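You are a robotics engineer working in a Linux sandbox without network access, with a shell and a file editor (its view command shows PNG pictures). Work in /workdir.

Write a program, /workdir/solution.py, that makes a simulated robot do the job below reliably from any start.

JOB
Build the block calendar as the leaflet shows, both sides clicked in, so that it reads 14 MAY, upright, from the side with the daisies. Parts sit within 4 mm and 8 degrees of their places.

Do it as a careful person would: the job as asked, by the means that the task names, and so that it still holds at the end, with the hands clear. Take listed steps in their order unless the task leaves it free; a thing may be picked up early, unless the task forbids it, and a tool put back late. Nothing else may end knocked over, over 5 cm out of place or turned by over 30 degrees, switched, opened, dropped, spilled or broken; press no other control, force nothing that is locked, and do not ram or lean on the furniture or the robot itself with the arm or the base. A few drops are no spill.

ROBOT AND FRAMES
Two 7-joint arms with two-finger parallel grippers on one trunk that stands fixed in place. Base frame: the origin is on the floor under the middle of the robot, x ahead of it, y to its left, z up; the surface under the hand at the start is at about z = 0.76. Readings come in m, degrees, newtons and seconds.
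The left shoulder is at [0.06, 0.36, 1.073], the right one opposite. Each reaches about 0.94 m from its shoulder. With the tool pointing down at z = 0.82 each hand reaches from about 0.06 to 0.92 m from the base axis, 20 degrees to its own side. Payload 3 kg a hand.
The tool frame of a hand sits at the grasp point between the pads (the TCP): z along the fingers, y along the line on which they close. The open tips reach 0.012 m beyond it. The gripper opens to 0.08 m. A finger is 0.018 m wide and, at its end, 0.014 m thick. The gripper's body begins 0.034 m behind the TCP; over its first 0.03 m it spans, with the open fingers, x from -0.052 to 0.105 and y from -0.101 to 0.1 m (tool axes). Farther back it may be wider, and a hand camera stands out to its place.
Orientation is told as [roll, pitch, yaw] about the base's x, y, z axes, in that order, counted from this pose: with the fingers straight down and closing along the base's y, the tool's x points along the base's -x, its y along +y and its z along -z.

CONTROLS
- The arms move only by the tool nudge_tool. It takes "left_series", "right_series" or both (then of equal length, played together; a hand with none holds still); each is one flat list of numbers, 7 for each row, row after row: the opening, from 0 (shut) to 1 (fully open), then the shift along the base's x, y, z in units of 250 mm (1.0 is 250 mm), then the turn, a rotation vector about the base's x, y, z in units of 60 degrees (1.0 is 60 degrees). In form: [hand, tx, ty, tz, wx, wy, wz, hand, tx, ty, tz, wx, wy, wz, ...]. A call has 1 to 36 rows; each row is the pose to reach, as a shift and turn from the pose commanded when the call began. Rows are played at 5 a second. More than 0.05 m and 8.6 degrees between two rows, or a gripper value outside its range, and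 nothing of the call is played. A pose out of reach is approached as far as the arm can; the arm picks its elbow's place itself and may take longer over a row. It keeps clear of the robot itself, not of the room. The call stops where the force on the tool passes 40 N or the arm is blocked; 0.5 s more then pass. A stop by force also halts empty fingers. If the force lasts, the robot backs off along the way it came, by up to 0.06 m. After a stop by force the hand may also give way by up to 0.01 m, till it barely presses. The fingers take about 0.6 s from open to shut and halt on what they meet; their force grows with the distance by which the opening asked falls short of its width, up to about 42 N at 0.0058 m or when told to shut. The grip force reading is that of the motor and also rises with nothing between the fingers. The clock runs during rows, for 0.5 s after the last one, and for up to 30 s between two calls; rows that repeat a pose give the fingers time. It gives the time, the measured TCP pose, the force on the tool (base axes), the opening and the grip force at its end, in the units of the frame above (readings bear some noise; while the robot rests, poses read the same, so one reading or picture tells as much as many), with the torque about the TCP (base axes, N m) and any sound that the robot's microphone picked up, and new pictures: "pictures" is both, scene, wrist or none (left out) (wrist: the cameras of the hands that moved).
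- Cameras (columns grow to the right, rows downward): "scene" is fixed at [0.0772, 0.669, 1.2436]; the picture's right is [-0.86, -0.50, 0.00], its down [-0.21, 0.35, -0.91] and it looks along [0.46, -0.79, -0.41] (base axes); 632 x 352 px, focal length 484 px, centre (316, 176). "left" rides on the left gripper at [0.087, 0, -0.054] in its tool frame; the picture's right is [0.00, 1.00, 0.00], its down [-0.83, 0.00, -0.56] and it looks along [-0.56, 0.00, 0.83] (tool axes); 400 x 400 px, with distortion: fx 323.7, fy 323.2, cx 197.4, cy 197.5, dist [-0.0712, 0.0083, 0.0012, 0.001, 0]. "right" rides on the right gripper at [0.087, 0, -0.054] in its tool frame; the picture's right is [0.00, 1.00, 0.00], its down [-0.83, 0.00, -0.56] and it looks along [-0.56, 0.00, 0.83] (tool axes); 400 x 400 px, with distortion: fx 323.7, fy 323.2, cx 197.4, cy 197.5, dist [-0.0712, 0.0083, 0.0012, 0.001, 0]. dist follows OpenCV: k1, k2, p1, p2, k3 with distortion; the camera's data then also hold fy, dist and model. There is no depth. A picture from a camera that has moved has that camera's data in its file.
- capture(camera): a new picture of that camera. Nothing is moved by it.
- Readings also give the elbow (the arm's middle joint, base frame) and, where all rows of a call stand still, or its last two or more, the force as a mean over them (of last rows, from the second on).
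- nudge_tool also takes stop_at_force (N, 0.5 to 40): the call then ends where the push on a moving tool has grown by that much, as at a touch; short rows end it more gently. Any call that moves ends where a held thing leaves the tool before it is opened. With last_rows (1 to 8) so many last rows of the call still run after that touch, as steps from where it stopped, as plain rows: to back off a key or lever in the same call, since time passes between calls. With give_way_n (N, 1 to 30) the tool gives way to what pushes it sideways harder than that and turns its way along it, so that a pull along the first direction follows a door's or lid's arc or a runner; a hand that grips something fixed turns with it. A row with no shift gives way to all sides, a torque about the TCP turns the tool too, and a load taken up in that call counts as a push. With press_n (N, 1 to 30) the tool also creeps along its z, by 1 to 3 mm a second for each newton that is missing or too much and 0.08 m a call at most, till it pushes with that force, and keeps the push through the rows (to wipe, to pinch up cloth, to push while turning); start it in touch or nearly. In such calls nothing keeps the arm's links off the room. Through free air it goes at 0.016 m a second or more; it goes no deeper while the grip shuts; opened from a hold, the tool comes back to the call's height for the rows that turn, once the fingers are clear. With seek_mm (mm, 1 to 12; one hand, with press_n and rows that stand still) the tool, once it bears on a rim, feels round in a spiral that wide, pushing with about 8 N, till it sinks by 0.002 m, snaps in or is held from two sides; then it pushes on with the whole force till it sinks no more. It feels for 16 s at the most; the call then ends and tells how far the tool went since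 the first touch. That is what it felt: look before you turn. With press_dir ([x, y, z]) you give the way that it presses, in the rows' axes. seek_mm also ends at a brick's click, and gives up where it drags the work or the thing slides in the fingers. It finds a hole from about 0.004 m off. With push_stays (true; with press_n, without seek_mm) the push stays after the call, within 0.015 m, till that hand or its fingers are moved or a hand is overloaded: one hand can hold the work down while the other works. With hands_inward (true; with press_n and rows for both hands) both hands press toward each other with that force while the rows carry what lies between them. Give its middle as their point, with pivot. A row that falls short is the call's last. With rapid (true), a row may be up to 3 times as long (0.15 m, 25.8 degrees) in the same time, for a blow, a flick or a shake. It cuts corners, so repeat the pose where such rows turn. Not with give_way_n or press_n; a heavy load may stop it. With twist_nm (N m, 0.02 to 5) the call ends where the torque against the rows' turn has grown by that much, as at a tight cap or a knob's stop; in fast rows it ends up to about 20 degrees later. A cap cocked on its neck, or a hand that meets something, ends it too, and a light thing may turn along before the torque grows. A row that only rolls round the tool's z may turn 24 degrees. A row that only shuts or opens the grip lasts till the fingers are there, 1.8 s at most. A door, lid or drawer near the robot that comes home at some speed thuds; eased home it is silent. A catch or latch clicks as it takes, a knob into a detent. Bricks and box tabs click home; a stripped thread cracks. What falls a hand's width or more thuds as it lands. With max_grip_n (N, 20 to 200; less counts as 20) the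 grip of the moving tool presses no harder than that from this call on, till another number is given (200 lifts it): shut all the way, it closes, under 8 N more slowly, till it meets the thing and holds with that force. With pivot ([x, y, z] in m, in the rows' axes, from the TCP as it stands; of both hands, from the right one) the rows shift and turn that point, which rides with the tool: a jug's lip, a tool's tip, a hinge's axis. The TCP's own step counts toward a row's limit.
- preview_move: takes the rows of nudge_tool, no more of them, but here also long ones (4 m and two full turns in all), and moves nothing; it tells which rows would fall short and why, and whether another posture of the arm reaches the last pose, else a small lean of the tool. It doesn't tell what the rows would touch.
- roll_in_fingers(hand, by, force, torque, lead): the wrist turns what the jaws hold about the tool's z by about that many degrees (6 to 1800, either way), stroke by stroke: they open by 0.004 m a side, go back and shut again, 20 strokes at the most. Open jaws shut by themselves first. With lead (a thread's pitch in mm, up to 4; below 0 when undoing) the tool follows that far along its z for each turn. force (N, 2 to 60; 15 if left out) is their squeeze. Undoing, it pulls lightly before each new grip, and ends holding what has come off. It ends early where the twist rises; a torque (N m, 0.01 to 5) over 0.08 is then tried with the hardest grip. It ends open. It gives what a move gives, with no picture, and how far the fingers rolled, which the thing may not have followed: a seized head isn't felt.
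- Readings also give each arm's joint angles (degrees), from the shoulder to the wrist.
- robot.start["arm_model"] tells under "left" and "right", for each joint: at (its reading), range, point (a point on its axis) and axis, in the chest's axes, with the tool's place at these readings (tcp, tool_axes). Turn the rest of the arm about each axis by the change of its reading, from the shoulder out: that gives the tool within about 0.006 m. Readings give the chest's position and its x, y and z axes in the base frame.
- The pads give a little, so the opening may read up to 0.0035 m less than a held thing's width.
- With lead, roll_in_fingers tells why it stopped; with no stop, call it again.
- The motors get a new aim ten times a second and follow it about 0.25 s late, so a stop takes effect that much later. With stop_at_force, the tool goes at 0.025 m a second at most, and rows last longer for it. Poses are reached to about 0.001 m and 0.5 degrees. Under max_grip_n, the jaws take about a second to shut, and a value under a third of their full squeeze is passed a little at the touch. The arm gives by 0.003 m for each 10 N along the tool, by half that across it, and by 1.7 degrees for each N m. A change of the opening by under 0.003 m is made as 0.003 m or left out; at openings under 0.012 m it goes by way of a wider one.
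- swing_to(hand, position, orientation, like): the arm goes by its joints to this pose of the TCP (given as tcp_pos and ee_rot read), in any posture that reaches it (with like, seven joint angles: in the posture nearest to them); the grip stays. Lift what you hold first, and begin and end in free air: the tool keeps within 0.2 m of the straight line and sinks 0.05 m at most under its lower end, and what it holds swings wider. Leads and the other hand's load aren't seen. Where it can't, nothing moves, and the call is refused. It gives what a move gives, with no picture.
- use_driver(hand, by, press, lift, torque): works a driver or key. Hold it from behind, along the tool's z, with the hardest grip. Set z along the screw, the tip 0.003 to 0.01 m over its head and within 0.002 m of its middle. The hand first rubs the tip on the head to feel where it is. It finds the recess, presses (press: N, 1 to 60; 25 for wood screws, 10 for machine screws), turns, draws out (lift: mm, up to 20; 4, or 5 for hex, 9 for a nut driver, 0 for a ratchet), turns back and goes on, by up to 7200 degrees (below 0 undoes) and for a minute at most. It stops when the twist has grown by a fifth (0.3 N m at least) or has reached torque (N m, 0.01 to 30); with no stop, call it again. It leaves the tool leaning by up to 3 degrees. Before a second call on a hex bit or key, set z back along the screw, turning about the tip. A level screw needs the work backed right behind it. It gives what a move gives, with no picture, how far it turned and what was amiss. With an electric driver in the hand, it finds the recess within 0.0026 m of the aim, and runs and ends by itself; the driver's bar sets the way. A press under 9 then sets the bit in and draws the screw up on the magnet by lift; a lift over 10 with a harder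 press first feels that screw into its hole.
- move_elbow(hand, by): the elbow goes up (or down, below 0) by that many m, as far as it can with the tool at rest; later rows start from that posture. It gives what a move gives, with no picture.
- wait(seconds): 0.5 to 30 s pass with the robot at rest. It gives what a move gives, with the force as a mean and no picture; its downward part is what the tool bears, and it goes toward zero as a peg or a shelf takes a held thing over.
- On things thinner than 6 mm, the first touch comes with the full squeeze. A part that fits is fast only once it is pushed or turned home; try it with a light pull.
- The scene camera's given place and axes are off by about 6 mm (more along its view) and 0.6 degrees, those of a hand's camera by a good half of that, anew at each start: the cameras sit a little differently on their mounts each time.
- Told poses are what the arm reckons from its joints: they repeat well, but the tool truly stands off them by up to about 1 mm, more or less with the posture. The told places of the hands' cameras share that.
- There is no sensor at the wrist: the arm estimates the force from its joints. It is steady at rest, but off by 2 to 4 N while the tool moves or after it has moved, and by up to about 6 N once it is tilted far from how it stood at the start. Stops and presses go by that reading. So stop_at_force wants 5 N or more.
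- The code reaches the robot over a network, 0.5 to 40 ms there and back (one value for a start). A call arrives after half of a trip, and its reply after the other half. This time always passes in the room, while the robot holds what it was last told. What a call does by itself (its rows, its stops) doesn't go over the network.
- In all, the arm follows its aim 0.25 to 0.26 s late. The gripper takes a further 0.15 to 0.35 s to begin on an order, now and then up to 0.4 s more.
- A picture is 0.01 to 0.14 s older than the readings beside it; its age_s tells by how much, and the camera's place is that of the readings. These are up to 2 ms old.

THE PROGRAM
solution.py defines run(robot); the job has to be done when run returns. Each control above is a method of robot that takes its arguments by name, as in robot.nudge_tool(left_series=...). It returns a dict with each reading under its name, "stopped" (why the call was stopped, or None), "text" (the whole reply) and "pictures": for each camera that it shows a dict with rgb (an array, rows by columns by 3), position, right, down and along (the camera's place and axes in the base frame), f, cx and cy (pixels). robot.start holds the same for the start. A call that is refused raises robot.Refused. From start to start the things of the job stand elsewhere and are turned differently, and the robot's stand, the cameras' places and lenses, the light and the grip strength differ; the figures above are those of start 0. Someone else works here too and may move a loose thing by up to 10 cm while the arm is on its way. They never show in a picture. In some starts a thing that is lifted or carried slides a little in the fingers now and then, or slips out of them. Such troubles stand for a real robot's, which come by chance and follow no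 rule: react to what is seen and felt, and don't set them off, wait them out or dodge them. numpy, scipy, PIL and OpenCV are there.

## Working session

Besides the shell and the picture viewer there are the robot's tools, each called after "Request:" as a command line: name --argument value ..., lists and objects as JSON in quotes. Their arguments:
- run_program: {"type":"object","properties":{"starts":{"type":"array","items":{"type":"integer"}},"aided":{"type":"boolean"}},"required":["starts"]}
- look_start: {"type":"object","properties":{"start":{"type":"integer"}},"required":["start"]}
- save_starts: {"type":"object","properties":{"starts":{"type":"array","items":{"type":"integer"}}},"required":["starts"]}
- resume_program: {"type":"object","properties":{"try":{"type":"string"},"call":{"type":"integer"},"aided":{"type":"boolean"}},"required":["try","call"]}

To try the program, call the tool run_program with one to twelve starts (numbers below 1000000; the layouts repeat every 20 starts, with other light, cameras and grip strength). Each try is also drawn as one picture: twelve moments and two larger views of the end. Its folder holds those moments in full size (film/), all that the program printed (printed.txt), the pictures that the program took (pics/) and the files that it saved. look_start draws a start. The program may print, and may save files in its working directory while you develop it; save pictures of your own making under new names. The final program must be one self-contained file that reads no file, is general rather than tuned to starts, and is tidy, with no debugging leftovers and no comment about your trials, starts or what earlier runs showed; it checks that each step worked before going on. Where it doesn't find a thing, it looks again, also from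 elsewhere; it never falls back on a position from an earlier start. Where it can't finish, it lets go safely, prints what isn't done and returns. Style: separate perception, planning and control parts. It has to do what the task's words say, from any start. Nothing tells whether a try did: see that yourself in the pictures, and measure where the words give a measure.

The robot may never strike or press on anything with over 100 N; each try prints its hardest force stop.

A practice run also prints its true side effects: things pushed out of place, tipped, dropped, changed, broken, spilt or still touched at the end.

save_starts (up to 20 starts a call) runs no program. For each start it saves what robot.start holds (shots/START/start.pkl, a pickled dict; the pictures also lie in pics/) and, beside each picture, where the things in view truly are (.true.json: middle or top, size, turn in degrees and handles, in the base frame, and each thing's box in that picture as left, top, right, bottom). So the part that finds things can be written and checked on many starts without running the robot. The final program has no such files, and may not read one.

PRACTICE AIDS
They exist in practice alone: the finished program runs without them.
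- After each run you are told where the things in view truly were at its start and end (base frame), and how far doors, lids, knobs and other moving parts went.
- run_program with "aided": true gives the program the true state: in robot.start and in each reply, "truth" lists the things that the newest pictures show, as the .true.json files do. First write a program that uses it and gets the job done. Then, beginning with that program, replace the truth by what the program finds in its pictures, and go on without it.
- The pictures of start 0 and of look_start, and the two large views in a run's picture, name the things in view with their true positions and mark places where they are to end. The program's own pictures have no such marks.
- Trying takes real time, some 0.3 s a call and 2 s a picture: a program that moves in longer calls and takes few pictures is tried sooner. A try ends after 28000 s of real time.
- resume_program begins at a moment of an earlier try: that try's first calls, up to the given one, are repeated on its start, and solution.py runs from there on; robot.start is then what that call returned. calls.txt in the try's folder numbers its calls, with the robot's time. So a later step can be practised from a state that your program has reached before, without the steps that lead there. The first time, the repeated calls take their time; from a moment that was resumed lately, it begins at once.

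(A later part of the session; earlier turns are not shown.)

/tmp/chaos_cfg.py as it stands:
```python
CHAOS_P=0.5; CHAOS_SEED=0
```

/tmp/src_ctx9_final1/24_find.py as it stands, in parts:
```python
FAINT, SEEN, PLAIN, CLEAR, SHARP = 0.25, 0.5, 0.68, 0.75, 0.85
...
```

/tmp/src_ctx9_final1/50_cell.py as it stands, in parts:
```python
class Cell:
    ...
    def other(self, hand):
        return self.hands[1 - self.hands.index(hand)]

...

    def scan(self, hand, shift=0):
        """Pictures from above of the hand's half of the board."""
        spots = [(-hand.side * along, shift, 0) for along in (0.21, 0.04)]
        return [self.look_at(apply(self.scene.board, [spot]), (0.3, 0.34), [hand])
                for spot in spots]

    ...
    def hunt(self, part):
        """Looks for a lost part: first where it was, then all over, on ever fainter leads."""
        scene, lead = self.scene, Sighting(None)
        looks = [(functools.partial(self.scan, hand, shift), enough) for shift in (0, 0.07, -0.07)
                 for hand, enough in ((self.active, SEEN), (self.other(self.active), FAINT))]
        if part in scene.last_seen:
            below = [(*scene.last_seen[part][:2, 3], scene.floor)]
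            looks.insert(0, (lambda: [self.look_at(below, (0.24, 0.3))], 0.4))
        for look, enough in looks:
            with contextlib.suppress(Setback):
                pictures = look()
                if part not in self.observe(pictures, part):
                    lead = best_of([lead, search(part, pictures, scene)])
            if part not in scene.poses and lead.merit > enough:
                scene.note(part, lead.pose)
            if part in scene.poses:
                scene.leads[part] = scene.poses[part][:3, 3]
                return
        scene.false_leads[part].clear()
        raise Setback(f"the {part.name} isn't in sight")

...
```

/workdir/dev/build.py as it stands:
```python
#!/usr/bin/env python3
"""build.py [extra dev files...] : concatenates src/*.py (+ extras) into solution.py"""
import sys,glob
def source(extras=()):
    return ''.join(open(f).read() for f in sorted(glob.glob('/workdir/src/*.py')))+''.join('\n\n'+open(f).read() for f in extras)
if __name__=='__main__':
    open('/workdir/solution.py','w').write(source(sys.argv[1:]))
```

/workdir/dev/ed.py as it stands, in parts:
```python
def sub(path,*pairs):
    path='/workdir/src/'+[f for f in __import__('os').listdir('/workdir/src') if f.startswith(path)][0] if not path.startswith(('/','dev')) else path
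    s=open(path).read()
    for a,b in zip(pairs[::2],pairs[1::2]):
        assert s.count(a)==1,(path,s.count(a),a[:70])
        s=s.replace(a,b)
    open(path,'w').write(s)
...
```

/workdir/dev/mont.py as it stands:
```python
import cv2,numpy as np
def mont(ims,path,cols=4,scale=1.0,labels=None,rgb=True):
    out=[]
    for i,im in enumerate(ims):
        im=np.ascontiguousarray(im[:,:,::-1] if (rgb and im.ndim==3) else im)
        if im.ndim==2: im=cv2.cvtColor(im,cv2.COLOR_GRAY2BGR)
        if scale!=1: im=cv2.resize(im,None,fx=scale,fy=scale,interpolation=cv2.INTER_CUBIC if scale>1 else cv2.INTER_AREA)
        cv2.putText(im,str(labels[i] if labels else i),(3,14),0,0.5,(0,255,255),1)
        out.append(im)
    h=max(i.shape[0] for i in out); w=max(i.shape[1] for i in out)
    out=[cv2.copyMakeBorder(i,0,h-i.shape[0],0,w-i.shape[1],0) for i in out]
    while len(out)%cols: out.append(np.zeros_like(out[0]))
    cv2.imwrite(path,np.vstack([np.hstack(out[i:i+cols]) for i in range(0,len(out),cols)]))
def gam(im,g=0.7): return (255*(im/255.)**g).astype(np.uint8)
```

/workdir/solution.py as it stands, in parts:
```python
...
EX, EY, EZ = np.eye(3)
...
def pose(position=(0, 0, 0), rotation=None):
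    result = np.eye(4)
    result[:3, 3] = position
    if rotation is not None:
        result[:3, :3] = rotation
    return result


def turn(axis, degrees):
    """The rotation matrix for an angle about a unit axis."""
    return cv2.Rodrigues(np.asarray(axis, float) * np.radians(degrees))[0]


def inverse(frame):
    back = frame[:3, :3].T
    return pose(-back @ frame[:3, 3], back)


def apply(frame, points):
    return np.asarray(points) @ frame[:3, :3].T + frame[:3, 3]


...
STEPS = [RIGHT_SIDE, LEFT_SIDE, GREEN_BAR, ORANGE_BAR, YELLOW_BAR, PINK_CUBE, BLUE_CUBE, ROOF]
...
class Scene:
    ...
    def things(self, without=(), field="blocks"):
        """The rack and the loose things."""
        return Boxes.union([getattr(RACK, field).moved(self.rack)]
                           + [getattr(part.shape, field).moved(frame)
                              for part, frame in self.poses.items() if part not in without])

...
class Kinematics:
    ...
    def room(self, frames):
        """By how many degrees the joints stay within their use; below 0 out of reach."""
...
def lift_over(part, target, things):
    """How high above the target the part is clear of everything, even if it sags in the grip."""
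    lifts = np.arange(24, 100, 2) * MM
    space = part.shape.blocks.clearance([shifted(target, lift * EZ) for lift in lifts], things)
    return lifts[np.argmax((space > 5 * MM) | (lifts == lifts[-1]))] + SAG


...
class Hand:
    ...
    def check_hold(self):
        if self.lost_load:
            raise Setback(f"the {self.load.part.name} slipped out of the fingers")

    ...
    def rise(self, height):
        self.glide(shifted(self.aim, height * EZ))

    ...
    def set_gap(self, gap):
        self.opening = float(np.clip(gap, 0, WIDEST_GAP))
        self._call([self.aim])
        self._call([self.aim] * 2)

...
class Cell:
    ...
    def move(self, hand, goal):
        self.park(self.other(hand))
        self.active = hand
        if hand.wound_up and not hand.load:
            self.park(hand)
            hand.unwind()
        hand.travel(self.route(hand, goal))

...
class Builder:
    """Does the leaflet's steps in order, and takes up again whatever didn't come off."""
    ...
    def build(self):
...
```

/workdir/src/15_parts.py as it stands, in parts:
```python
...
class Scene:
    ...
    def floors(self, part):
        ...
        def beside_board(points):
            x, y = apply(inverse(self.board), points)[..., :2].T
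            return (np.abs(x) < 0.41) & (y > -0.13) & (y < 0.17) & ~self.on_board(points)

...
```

```bash
cd /workdir; python3 - <<'E'
import glob,json,re,numpy as np
t={}
for l in open('runs/047_start120/calls.txt'):
    p=l.split(); t[int(p[0])]=float(p[1])
fs=sorted(glob.glob('runs/047_start120/pics/*.json'))
for f in fs:
    n=int(f.split('/')[-1][:3]); d=json.load(open(f))
    if n in t and 640<t[n]<860:
        print(f.split('/')[-1],t[n],np.round(d['position'],3),np.round(d['along'],2))
E
ls shots | head -30; ls shots/0 shots/0/pics; cat dev/lib.py | head -60
```

```text
338_right.json 654.9 [ 0.593 -0.076  0.934] [ 0.    0.33 -0.94]
340_right.json 658.6 [ 0.531 -0.125  0.897] [ 0.04  0.67 -0.74]
351_right.json 678.0 [ 0.461 -0.042  0.927] [ 0.76 -0.   -0.65]
353_right.json 680.0 [0.47  0.132 0.962] [ 0.07  0.   -1.  ]
356_left.json 684.5 [0.464 0.227 0.882] [-0.   -0.67 -0.74]
365_left.json 703.9 [0.589 0.049 0.927] [-0.21 -0.64 -0.74]
373_left.json 724.9 [ 0.558 -0.044  0.978] [-0.02 -0.07 -1.  ]
375_left.json 726.9 [0.511 0.05  0.91 ] [-0.03 -0.56 -0.83]
386_left.json 746.0 [ 0.579 -0.048  0.978] [-0.   -0.07 -1.  ]
388_left.json 749.0 [0.483 0.016 0.975] [ 0.   -0.08 -1.  ]
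390_left.json 752.9 [0.483 0.125 0.895] [-0.   -0.76 -0.66]
393_right.json 756.8 [0.391 0.052 0.897] [ 0.64 -0.2  -0.74]
402_right.json 767.9 [0.395 0.05  0.879] [ 0.63 -0.2  -0.76]
407_left.json 777.0 [ 0.544 -0.009  0.921] [-0.38  0.22 -0.9 ]
415_left.json 792.2 [0.598 0.05  0.967] [-0.03 -0.44 -0.9 ]
423_left.json 806.2 [0.596 0.046 0.95 ] [-0.02 -0.42 -0.91]
425_left.json 809.6 [0.589 0.333 0.964] [ 0.   -0.33 -0.94]
427_left.json 813.8 [0.499 0.337 0.894] [ 0.65 -0.38 -0.65]
429_left.json 815.9 [0.525 0.223 0.906] [ 0.44  0.38 -0.82]
441_left.json 837.7 [0.523 0.219 0.946] [ 0.4   0.39 -0.83]
442_left.json 840.9 [0.523 0.219 0.946] [ 0.4   0.39 -0.83]
444_left.json 843.0 [0.55  0.178 1.067] [ 0.05  0.05 -1.  ]
446_left.json 847.3 [0.55  0.007 1.066] [ 0.05  0.05 -1.  ]
450_right.json 852.0 [ 0.381 -0.249  1.066] [ 0.56 -0.   -0.83]
452_right.json 858.7 [ 0.382 -0.08   1.066] [ 0.56 -0.   -0.83]
0
1
10
11
12
13
14
15
16
17
18
19
2
20
21
22
23
24
25
26
27
28
29
3
30
31
32
33
34
35
shots/0:
pics
start.pkl

shots/0/pics:
000_left.json
000_left.png
000_left.true.json
000_right.json
000_right.png
000_right.true.json
000_scene.json
000_scene.png
000_scene.true.json
import sys,glob,pickle,json,time,os
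sys.path.insert(0,'/workdir/dev')
for _f in sorted(glob.glob('/workdir/src/*.py')): exec(compile(open(_f).read(),_f,'exec'))
from mont import *
np.set_printoptions(precision=3,suppress=True,linewidth=160)
exec(open('/workdir/dev/logrobot.py').read())
def load_log(run):
    f=open(run+'/log.pkl','rb'); start=pickle.load(f); calls=[]
    try:
        while True: calls.append(pickle.load(f))
    except (EOFError,pickle.UnpicklingError): pass
    files={k:sorted(glob.glob('%s/pics/*_%s.png'%(run,k)),key=lambda f:int(os.path.basename(f).split('_')[0])) for k in('left','right','scene')}
    def fill(rep,n):
        for k,v in rep['pictures'].items(): v['file']=files[k].pop(0); v['rgb']=cv2.imread(v['file'])[:,:,::-1].copy()
    fill(start,0)
    for name,n,k,rep in calls:
        if isinstance(rep,dict): fill(rep,n)
    return start,calls
def all_truth(n):
    d={}
    for f in glob.glob('/workdir/shots/%d/pics/*.true.json'%n):
        for t in json.load(open(f))['things']: d[(t['name'],tuple(t['centre']))]=t
    return list(d.values())
class Stub: pass
def load_collect(run):
    start,calls=load_log(run); r=Stub(); r.start=start; H={h:Hand(r,h) for h in('left','right')}
    pics=[('start',h,H[h].picture(start['pictures'][h])) for h in H]; truth={}
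    for name,n,k,rep in [('',0,0,start)]+calls:
        if name=='capture': last=rep
        if name=='note': pics.append((k['tag'],k['hand'],H[k['hand']].picture(last['pictures'][k['hand']])))
        elif 'truth' in rep:
            for t in rep['truth']: truth[t['name'],round(t['centre'][1],2) if 'side' in t['name'] else 0]=t
    return H,pics,true_scene(list(truth.values())),truth
def fmt(tw): return ' '.join('%5.1f'%v for v in np.r_[tw[:3]*1000,np.degrees(tw[3:])])
def draw(pic,items,scale=2,g=.7):
    im=cv2.resize(gam(pic.rgb,g),None,fx=scale,fy=scale,interpolation=cv2.INTER_CUBIC)
    for shape,frame,*rest in items:
        E=apply(frame,shape.edges); t=np.linspace(0,1,25)[:,None]
        P=(E[:,:1]+t*(E[:,1:]-E[:,:1])).reshape(-1,3)
        P=P[pic.shows(P,Boxes.union([shape.solids.moved(frame)]+rest))]
        for u in pic.project(P): cv2.circle(im,tuple(int(v) for v in (u+.5)*scale),0,(255,0,0),-1)
    return im
COLLECT=['runs/011_start0','runs/011_start12']+sorted(glob.glob('runs/012_start*'))

class EndOfLog(BaseException): pass
class Replay:
    """feeds a logged try back to the program; stops at call `until` or where the program does something else"""
    class Refused(Exception): pass
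    def __init__(s,run,until=10**9,tol=.02):
        s.start,calls=load_log(run); s.calls=[c for c in calls if c[0]!='note']; s.n=0; s.t=0; s.until=until; s.truth=s.start.get('truth'); s.tol=tol
    def __getattr__(s,name):
        def call(**k):
            if s.n>=min(len(s.calls),s.until): raise EndOfLog('end at %d'%s.n)
            nm,n,kk,rep=s.calls[s.n]
            same=nm==name and set(kk)==set(k) and all(len(k[a])==len(kk[a]) and np.abs(np.array(k[a])-kk[a]).max()<s.tol for a in k if 'series' in a)
            if s.tol>9: same=nm==name
            if not same: raise EndOfLog('diverged at %d: %s'%(n,name))
            s.n+=1
            if isinstance(rep,str): raise s.Refused(rep)
            s.t=rep.get('t',s.t); s.truth=rep.get('truth',s.truth); return rep
```

```bash
cd /workdir; cat > dev/pp.py <<'E'
import sys,glob,cv2,numpy as np
run=glob.glob('/workdir/runs/'+sys.argv[1])[0]; ims=[]
for a in sys.argv[2:]:
    f=glob.glob('%s/pics/%03d_*.png'%(run,int(a)))[0]; im=cv2.imread(f)
    im=np.uint8(255*(im/255.)**.7); cv2.putText(im,a,(5,20),0,.7,(255,255,255),2); ims.append(im)
while len(ims)%3 and len(ims)>3: ims.append(ims[0]*0)
cv2.imwrite('/workdir/dev/m.png',np.vstack([np.hstack(ims[i:i+3]) for i in range(0,len(ims),3)]))
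E
python3 dev/pp.py 047_start120 423 425 427 429 441 442 444 446 450; sed -n 428,443p runs/047_start120/calls.txt
```

```text
428 813.8 s capture
429 815.9 s nudge_tool
430 815.9 s capture
431 819.8 s nudge_tool
432 822.7 s nudge_tool
433 822.7 s capture
434 824.8 s nudge_tool
435 824.8 s capture
436 829.0 s nudge_tool
437 831.8 s nudge_tool
438 831.8 s capture
439 833.9 s nudge_tool
440 833.9 s capture
441 837.7 s nudge_tool
442 840.9 s nudge_tool
443 840.9 s capture
```

View /workdir/dev/m.png

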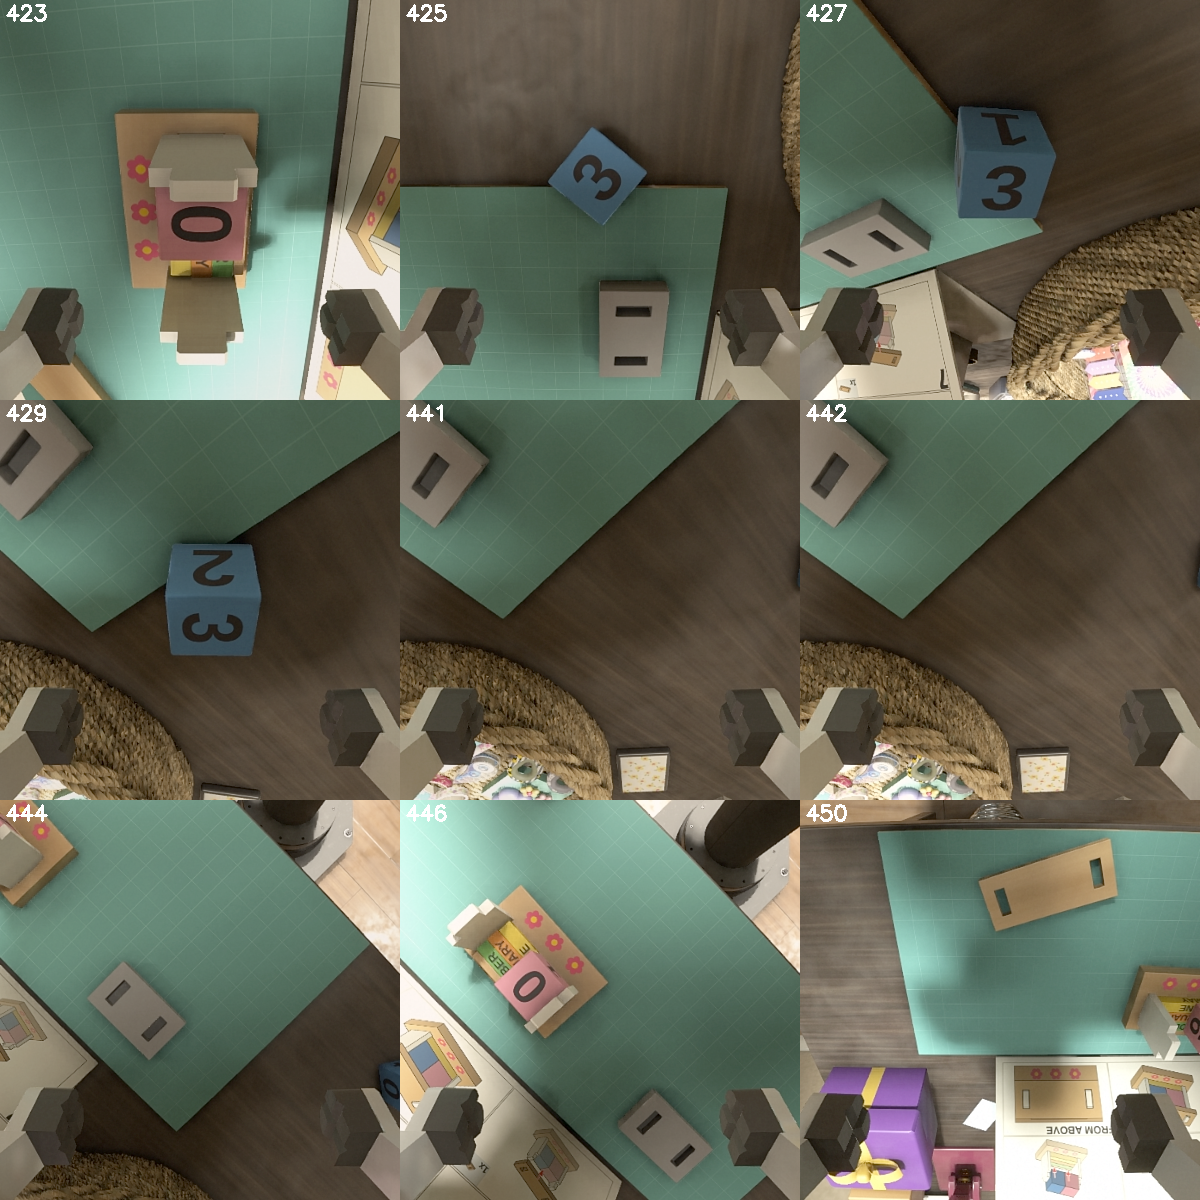

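```bash
cd /workdir; cat dev/ed.py; python3 - <<'E'
exec(open('dev/ed.py').read())
sub('15', "return (np.abs(x) < 0.41) & (y > -0.13)", "return (np.abs(x) < 0.6) & (y > -0.13)")
sub('50', '''    def scan(self, hand, shift=0):
        """Pictures from above of the hand's half of the board."""
        spots = [(-hand.side * along, shift, 0) for along in (0.21, 0.04)]
''','''    def scan(self, hand, shift=0, stations=(0.21, 0.04)):
        """Pictures from above of the hand's half of the board, that far out from its middle."""
        spots = [(-hand.side * station, shift, 0) for station in stations]
''', '''        looks = [(functools.partial(self.scan, hand, shift), enough) for shift in (0, 0.07, -0.07)
                 for hand, enough in ((self.active, SEEN), (self.other(self.active), FAINT))]
''','''        sweeps = [(0, (0.42, 0.21, 0.04)), (0.07, (0.21, 0.04)), (-0.07, (0.5, 0.33, 0.04))]
        looks = [(functools.partial(self.scan, hand, *sweep), enough) for sweep in sweeps
                 for hand, enough in ((self.active, SEEN), (self.other(self.active), FAINT))]
''')
E
grep -n "sweeps" -A4 src/50_cell.py | head -20; cat dev/chaos.py | head -80; cat dev/sum.py
```

```text
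def sub(path,*pairs):
    path='/workdir/src/'+[f for f in __import__('os').listdir('/workdir/src') if f.startswith(path)][0] if not path.startswith(('/','dev')) else path
    s=open(path).read()
    for a,b in zip(pairs[::2],pairs[1::2]):
        assert s.count(a)==1,(path,s.count(a),a[:70])
        s=s.replace(a,b)
    open(path,'w').write(s)
def swap(path,start,end,new):
    """replace from the line that starts with `start` up to (not including) `end` (None = end of file)"""
    path='/workdir/src/'+[f for f in __import__('os').listdir('/workdir/src') if f.startswith(path)][0]
    s=open(path).read(); assert s.count(start)==1,(path,s.count(start),start); i=s.index(start); j=len(s) if end is None else s.index(end,i+1)
    open(path,'w').write(s[:i]+new+s[j:])
187:        sweeps = [(0, (0.42, 0.21, 0.04)), (0.07, (0.21, 0.04)), (-0.07, (0.5, 0.33, 0.04))]
188:        looks = [(functools.partial(self.scan, hand, *sweep), enough) for sweep in sweeps
189-                 for hand, enough in ((self.active, SEEN), (self.other(self.active), FAINT))]
190-        if part in scene.last_seen:
191-            below = [(*scene.last_seen[part][:2, 3], scene.floor)]
192-            looks.insert(0, (lambda: [self.look_at(below, (0.24, 0.3))], 0.4))
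_run2=run
def run(robot):
    """dev only: lets go of carried parts at random moments, to exercise the recovery"""
    rng=np.random.default_rng(int(robot.start['pictures']['scene']['rgb'].sum())%100003+CHAOS_SEED)
    plan={p:('rise' if rng.random()<.35 else 'travel') for p in STEPS if rng.random()<CHAOS_P}
    oldplay=Hand._play; state={}
    def play(h,frames,**k):
        frames=list(frames)
        if h.load and not k and not h.lost_load and plan.get(h.load.part)==state.get('phase') and h.load.part in plan:
            i=int(rng.integers(len(frames)//2 if state['phase']=='rise' else 2,max(len(frames)-1,3)))
            del plan[h.load.part]
            if not oldplay(h,frames[:i]): return False
            h.opening=min(h.load.width+.012,.08); h._call((frames[i:]+frames[-1:]*4)[:4]); h.set_gap(0)
            TRACE('CHAOS dropped',h.load.part.name,state['phase'],h.tool[:3,3].round(3))
            if not h.lost_load: return oldplay(h,frames[-1:]) if distance_and_angle(h.aim,frames[-1])[0]<.04 else False
            return False
        return oldplay(h,frames,**k)
    Hand._play=play
    for name in('rise','travel'):
        def mk(name,old):
            def new(h,*a):
                state['phase']=name
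                try: return old(h,*a)
                finally: state['phase']=None
            return new
        setattr(Hand,name,mk(name,getattr(Hand,name)))
    _run2(robot)
"""sum.py GLOB: setbacks and the end state (from the truth of the last pictures)"""
import sys,glob,re,pickle,os,itertools,numpy as np
for run in sorted((r for r in glob.glob('/workdir/runs/'+sys.argv[1]) if os.path.exists(r+'/trace.txt')),key=os.path.getmtime):
    ev=[]
    for l in open(run+'/trace.txt'):
        n=int(re.match(r'\[(\d+)',l)[1])
        if 'CHAOS' in l: ev.append((n,'*'))
        elif '>>' in l and 'is in its' not in l and 'reads 14' not in l:
            t=l.split('>> ')[1].strip().replace('Trying again: ','').replace('the ','').replace(' slipped out of fingers',' slip').rstrip('.')
            ev.append((n,t))
    txt=''
    for t,g in itertools.groupby(ev,key=lambda e:e[1]):
        g=list(g); txt+='*' if t=='*' else '%d %s%s; '%(g[0][0],t,' x%d'%len(g) if len(g)>1 else '')
    f=open(run+'/log.pkl','rb'); pickle.load(f); tr={}; last=0
    try:
        while True:
            name,n,k,rep=pickle.load(f); last=n
            if name=='capture' and isinstance(rep,dict):
                for t in rep.get('truth',[]): tr[t['name'] if 'side' not in t['name'] else (t['name'],n,t['centre'][1])]=(n,t)
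    except EOFError: pass
    out=''
    if 'calendar plinth' in tr:
        n0,p=tr['calendar plinth']; yaw=p.get('turn',p.get('yaw_deg',p.get('yaw'))); a=np.radians(yaw); R=np.array([[np.cos(a),-np.sin(a),0],[np.sin(a),np.cos(a),0],[0,0,1]])
        for nm,pl in (('yellow month bar',(0,-4.3,8.25)),('pink date cube',(-19.4,8,33.5)),('blue date cube',(19.4,8,33.5)),('calendar roof',(0,8,62))):
            if nm in tr:
                n,t=tr[nm]; d=R.T@(np.array(t['centre'])-p['centre'])*1000-pl; y=t.get('turn',t.get('yaw_deg',t.get('yaw')))
                per=180 if 'roof' in nm else 360; dy=(y-yaw+per/2)%per-per/2
                out+=' %s %.1f/%.0f%s'%(nm.split()[0][:4],np.linalg.norm(d),dy,'' if n>last-8 else '(old)')
    print(os.path.basename(run),last,'|',out,'|',txt)
```

```bash
cd /workdir; cat dev/trace.py | head -50; cat > dev/chaos_far.py <<'E'
_run3=run
def run(robot):
    """dev only: leaves lifted parts beyond the board's ends, to exercise the search there"""
    rng=np.random.default_rng(int(robot.start['pictures']['scene']['rgb'].sum())%100003+CHAOS_SEED)
    plan={STEPS[i] for i in rng.choice(8,2,replace=False)}
    oldcarry=Builder.carry
    def carry(b,hand,target,final):
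        part=hand.load.part
        if part in plan:
            cell,scene=b.cell,b.scene
            hand.rise(lift_over(part, scene.poses[part], scene.things([part])))
            hand.check_hold(); back=hand.aim
            for _ in range(20):
                spot=apply(scene.board,[(-hand.side*rng.uniform(.34,.52),rng.uniform(-.06,.08),0)])[0]
                goal=pose((*spot[:2],scene.poses[part][2,3]+.02),turn(EZ,rng.uniform(-40,40))@scene.poses[part][:3,:3])@inverse(hand.load.pose)
                if hand.kinematics.room(goal)[0]>4: break
            else: return oldcarry(b,hand,target,final)
            plan.discard(part)
            cell.move(hand,goal); hand.check_hold()
            load=hand.load; hand.load=None; hand.set_gap(.08); hand.rise(.06); cell.move(hand,back); hand.set_gap(0); hand.load=load
            TRACE('CHAOS left',part.name,spot.round(3))
            hand.check_hold()
        return oldcarry(b,hand,target,final)
    Builder.carry=carry
    _run3(robot)
E
cat > dev/mkf.sh <<'E'
cd /workdir; echo "CHAOS_SEED=${1:-0}" > /tmp/chaos_cfg.py; python3 dev/build.py dev/logrobot.py dev/trace.py /tmp/chaos_cfg.py dev/chaos_far.py; python3 -c "import ast;ast.parse(open('/workdir/solution.py').read())"
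E
sh dev/mkf.sh 0; tail -5 solution.py
```

```text
_run=run
def _f(tw): return ' '.join('%.1f'%v for v in np.r_[tw[:3]*1000,np.degrees(tw[3:])])
def run(robot):
    replay=type(robot).__name__=='Replay'
    if not replay: robot=LogRobot(robot)
    out=open('trace.txt' if not replay else '/tmp/trace.txt','w')
    import builtins
    def P(*a): builtins.print('[%d %.0fs]'%(robot.n,robot.t),*a,file=out,flush=True)
    globals()['TRACE']=P
    import builtins
    def pr(*a):
        P('>>',*a)
        if 'is in its place' not in a[0] and 'Trying' not in a[0]: builtins.print('[%d]'%robot.n,*a)
    globals()['print']=pr
    def wrap(owner,name,show):
        old=getattr(owner,name) if not isinstance(owner,dict) else owner[name]
        def new(*a,**k):
            r=old(*a,**k); s=show(r,*a,**k)
            if s: P(name,s)
            return r
        if isinstance(owner,dict): owner[name]=new
        else: setattr(owner,name,new)
    g=globals(); S=lambda s:'s%.2f c%.2f v%.2f n%.0f'%(s.support,s.colour,s.in_view,s.length)
    wrap(g,'track',lambda r,p,guess,*a: r.in_view>.3 and (p is g.get('WANTED') or r.in_view>.8 and r.merit<.6) and '%s %s d %s'%(p.name,S(r),_f(twist_between(guess,r.pose))))
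    wrap(g,'search_calendar',lambda r,pic,sc:'%s d %s'%(S(r),_f(twist_between(sc.poses[PLINTH],r.pose))))
    wrap(g,'search_gift_box',lambda r,pics,sc:'%s at %s'%(S(r),r.pose is not None and (r.pose[:3,3].round(4),heading(r.pose[:,0]))))
    wrap(g,'track_calendar',lambda r,guess,pics,sc,*a: r.in_view>.3 and not a and '%s d %s'%(S(r),_f(twist_between(sc.poses[PLINTH],r.pose))))
    wrap(g,'track_load',lambda r,p,guess,pic,sc:'%s %s d(tool) %s'%(p.name,S(r),_f(twist_between(inverse(pic.tool)@guess,inverse(pic.tool)@r.pose))))
    wrap(g,'search',lambda r,p,*a: r.merit>.25 and '%s %s dbt%.2f at %s'%(p.name,S(r),r.doubt,r.pose[:3,3].round(3)))
    wrap(g,'search_tumbled',lambda r,p,guess,pics,sc:'%s %s dbt%.2f n=%d at %s tilt %.0f d %s'%(p.name,S(r),r.doubt,len(pics),r.pose[:3,3].round(3),tilt(r.pose),_f(twist_between(guess,least_turned(r.pose@p.shape.symmetries,guess)))))
    wrap(Hand,'unwind',lambda r,h:'%s q %s'%(h.name,h.reply[h.name+'_joint angles']))
    wrap(Cell,'hunt',lambda r,c,p:'%s lead %s'%(p.name,c.scene.poses[p][:3,3].round(3)))
    wrap(g,'read_marks',lambda r,p,f,*a:'%s lead %.2f turned %.0f'%(p.name,r[1],distance_and_angle(f,r[0])[1]))
    wrap(g,'read_ends',lambda r,p,f,*a:'%s lead %.2f turned %.0f'%(p.name,r[1],distance_and_angle(f,r[0])[1]))
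    wrap(Mount,'calibrate',lambda r,m,*a:'%s %s'%(r is not None,_f(twist_between(np.eye(4),m.correction))))
    wrap(Builder,'sits',lambda r,b,p,*a:'%s %s off %s'%(p.name,r,_f(b.scene.misplacement(p))))
    wrap(Hand,'feel',lambda r,h,*a,**k:'%s %s z %.4f err %s F %s %s'%(h.name,r,h.tool[2,3],_f(twist_between(a[-1],h.tool)),h.reply[h.name+'_force'],h.reply.get('heard','')))
    wrap(Hand,'seek',lambda r,h,*a,**k:'%s %s z %.4f F %s %s %s'%(a,k,h.tool[2,3],h.reply[h.name+'_force'],h.reply.get('heard',''),(h.reply['stopped'] or '')[:90]))
    wrap(Hand,'_call',lambda r,h,fr,**k:(not r) and 'press_n' not in k and 'was asked' not in str(h.reply['stopped']) and '%s %s | %s q %s'%(h.name,(h.reply['stopped'] or 'short')[:110],_f(twist_between(fr[-1],h.tool)),h.reply[h.name+'_joint angles']))
    wrap(Hand,'set_gap',lambda r,h,gap: (gap==0 or h.reply[h.name+'_grasp_force']>15) and '%s %.1f %.0fN q %s'%(h.name,h.gap*1000,h.reply[h.name+'_grasp_force'],np.round(h.reply[h.name+'_joint angles'])))
    oldo=Cell.observe
    snaps=open('scenes.pkl' if not replay else '/tmp/scenes.pkl','wb')
    def observe(c,pics,wanted=None):
        sc=c.scene; _pickle.dump((robot.n,sc.board,{p.name:f for p,f in sc.poses.items()},[p.name for p in sc.built],[p.name for p in sc.read],[h.mount.correction for h in c.hands],sc.gift_box,[h.load and (h.load.part.name,h.load.pose,h.load.width) for h in c.hands]),snaps); snaps.flush()
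        g['WANTED']=wanted; return oldo(c,pics,wanted)
    Cell.observe=observe
    wrap(Builder,'looks_wrong',lambda r,b,p,pics: '%s %s %s'%(p.name,r,[round(mark_evidence(p.shape,b.scene.poses[p],m,q,view_blockers(b.scene,[p])),2) for m in p.marks[:1] for q in pics]))
    oldp=Builder.push
    def push(b,part,plan):
        P('PUSH',part.name,plan.hand.name,'gap %.0f'%(plan.gap*1000),plan.start[:3,3].round(3),'tilt %.0f'%np.degrees(np.arccos(-plan.start[2,2])),((plan.end-plan.start)[:3,3]*1000).round(0)); return oldp(b,part,plan)
            TRACE('CHAOS left',part.name,spot.round(3))
            hand.check_hold()
        return oldcarry(b,hand,target,final)
    Builder.carry=carry
    _run3(robot)
```

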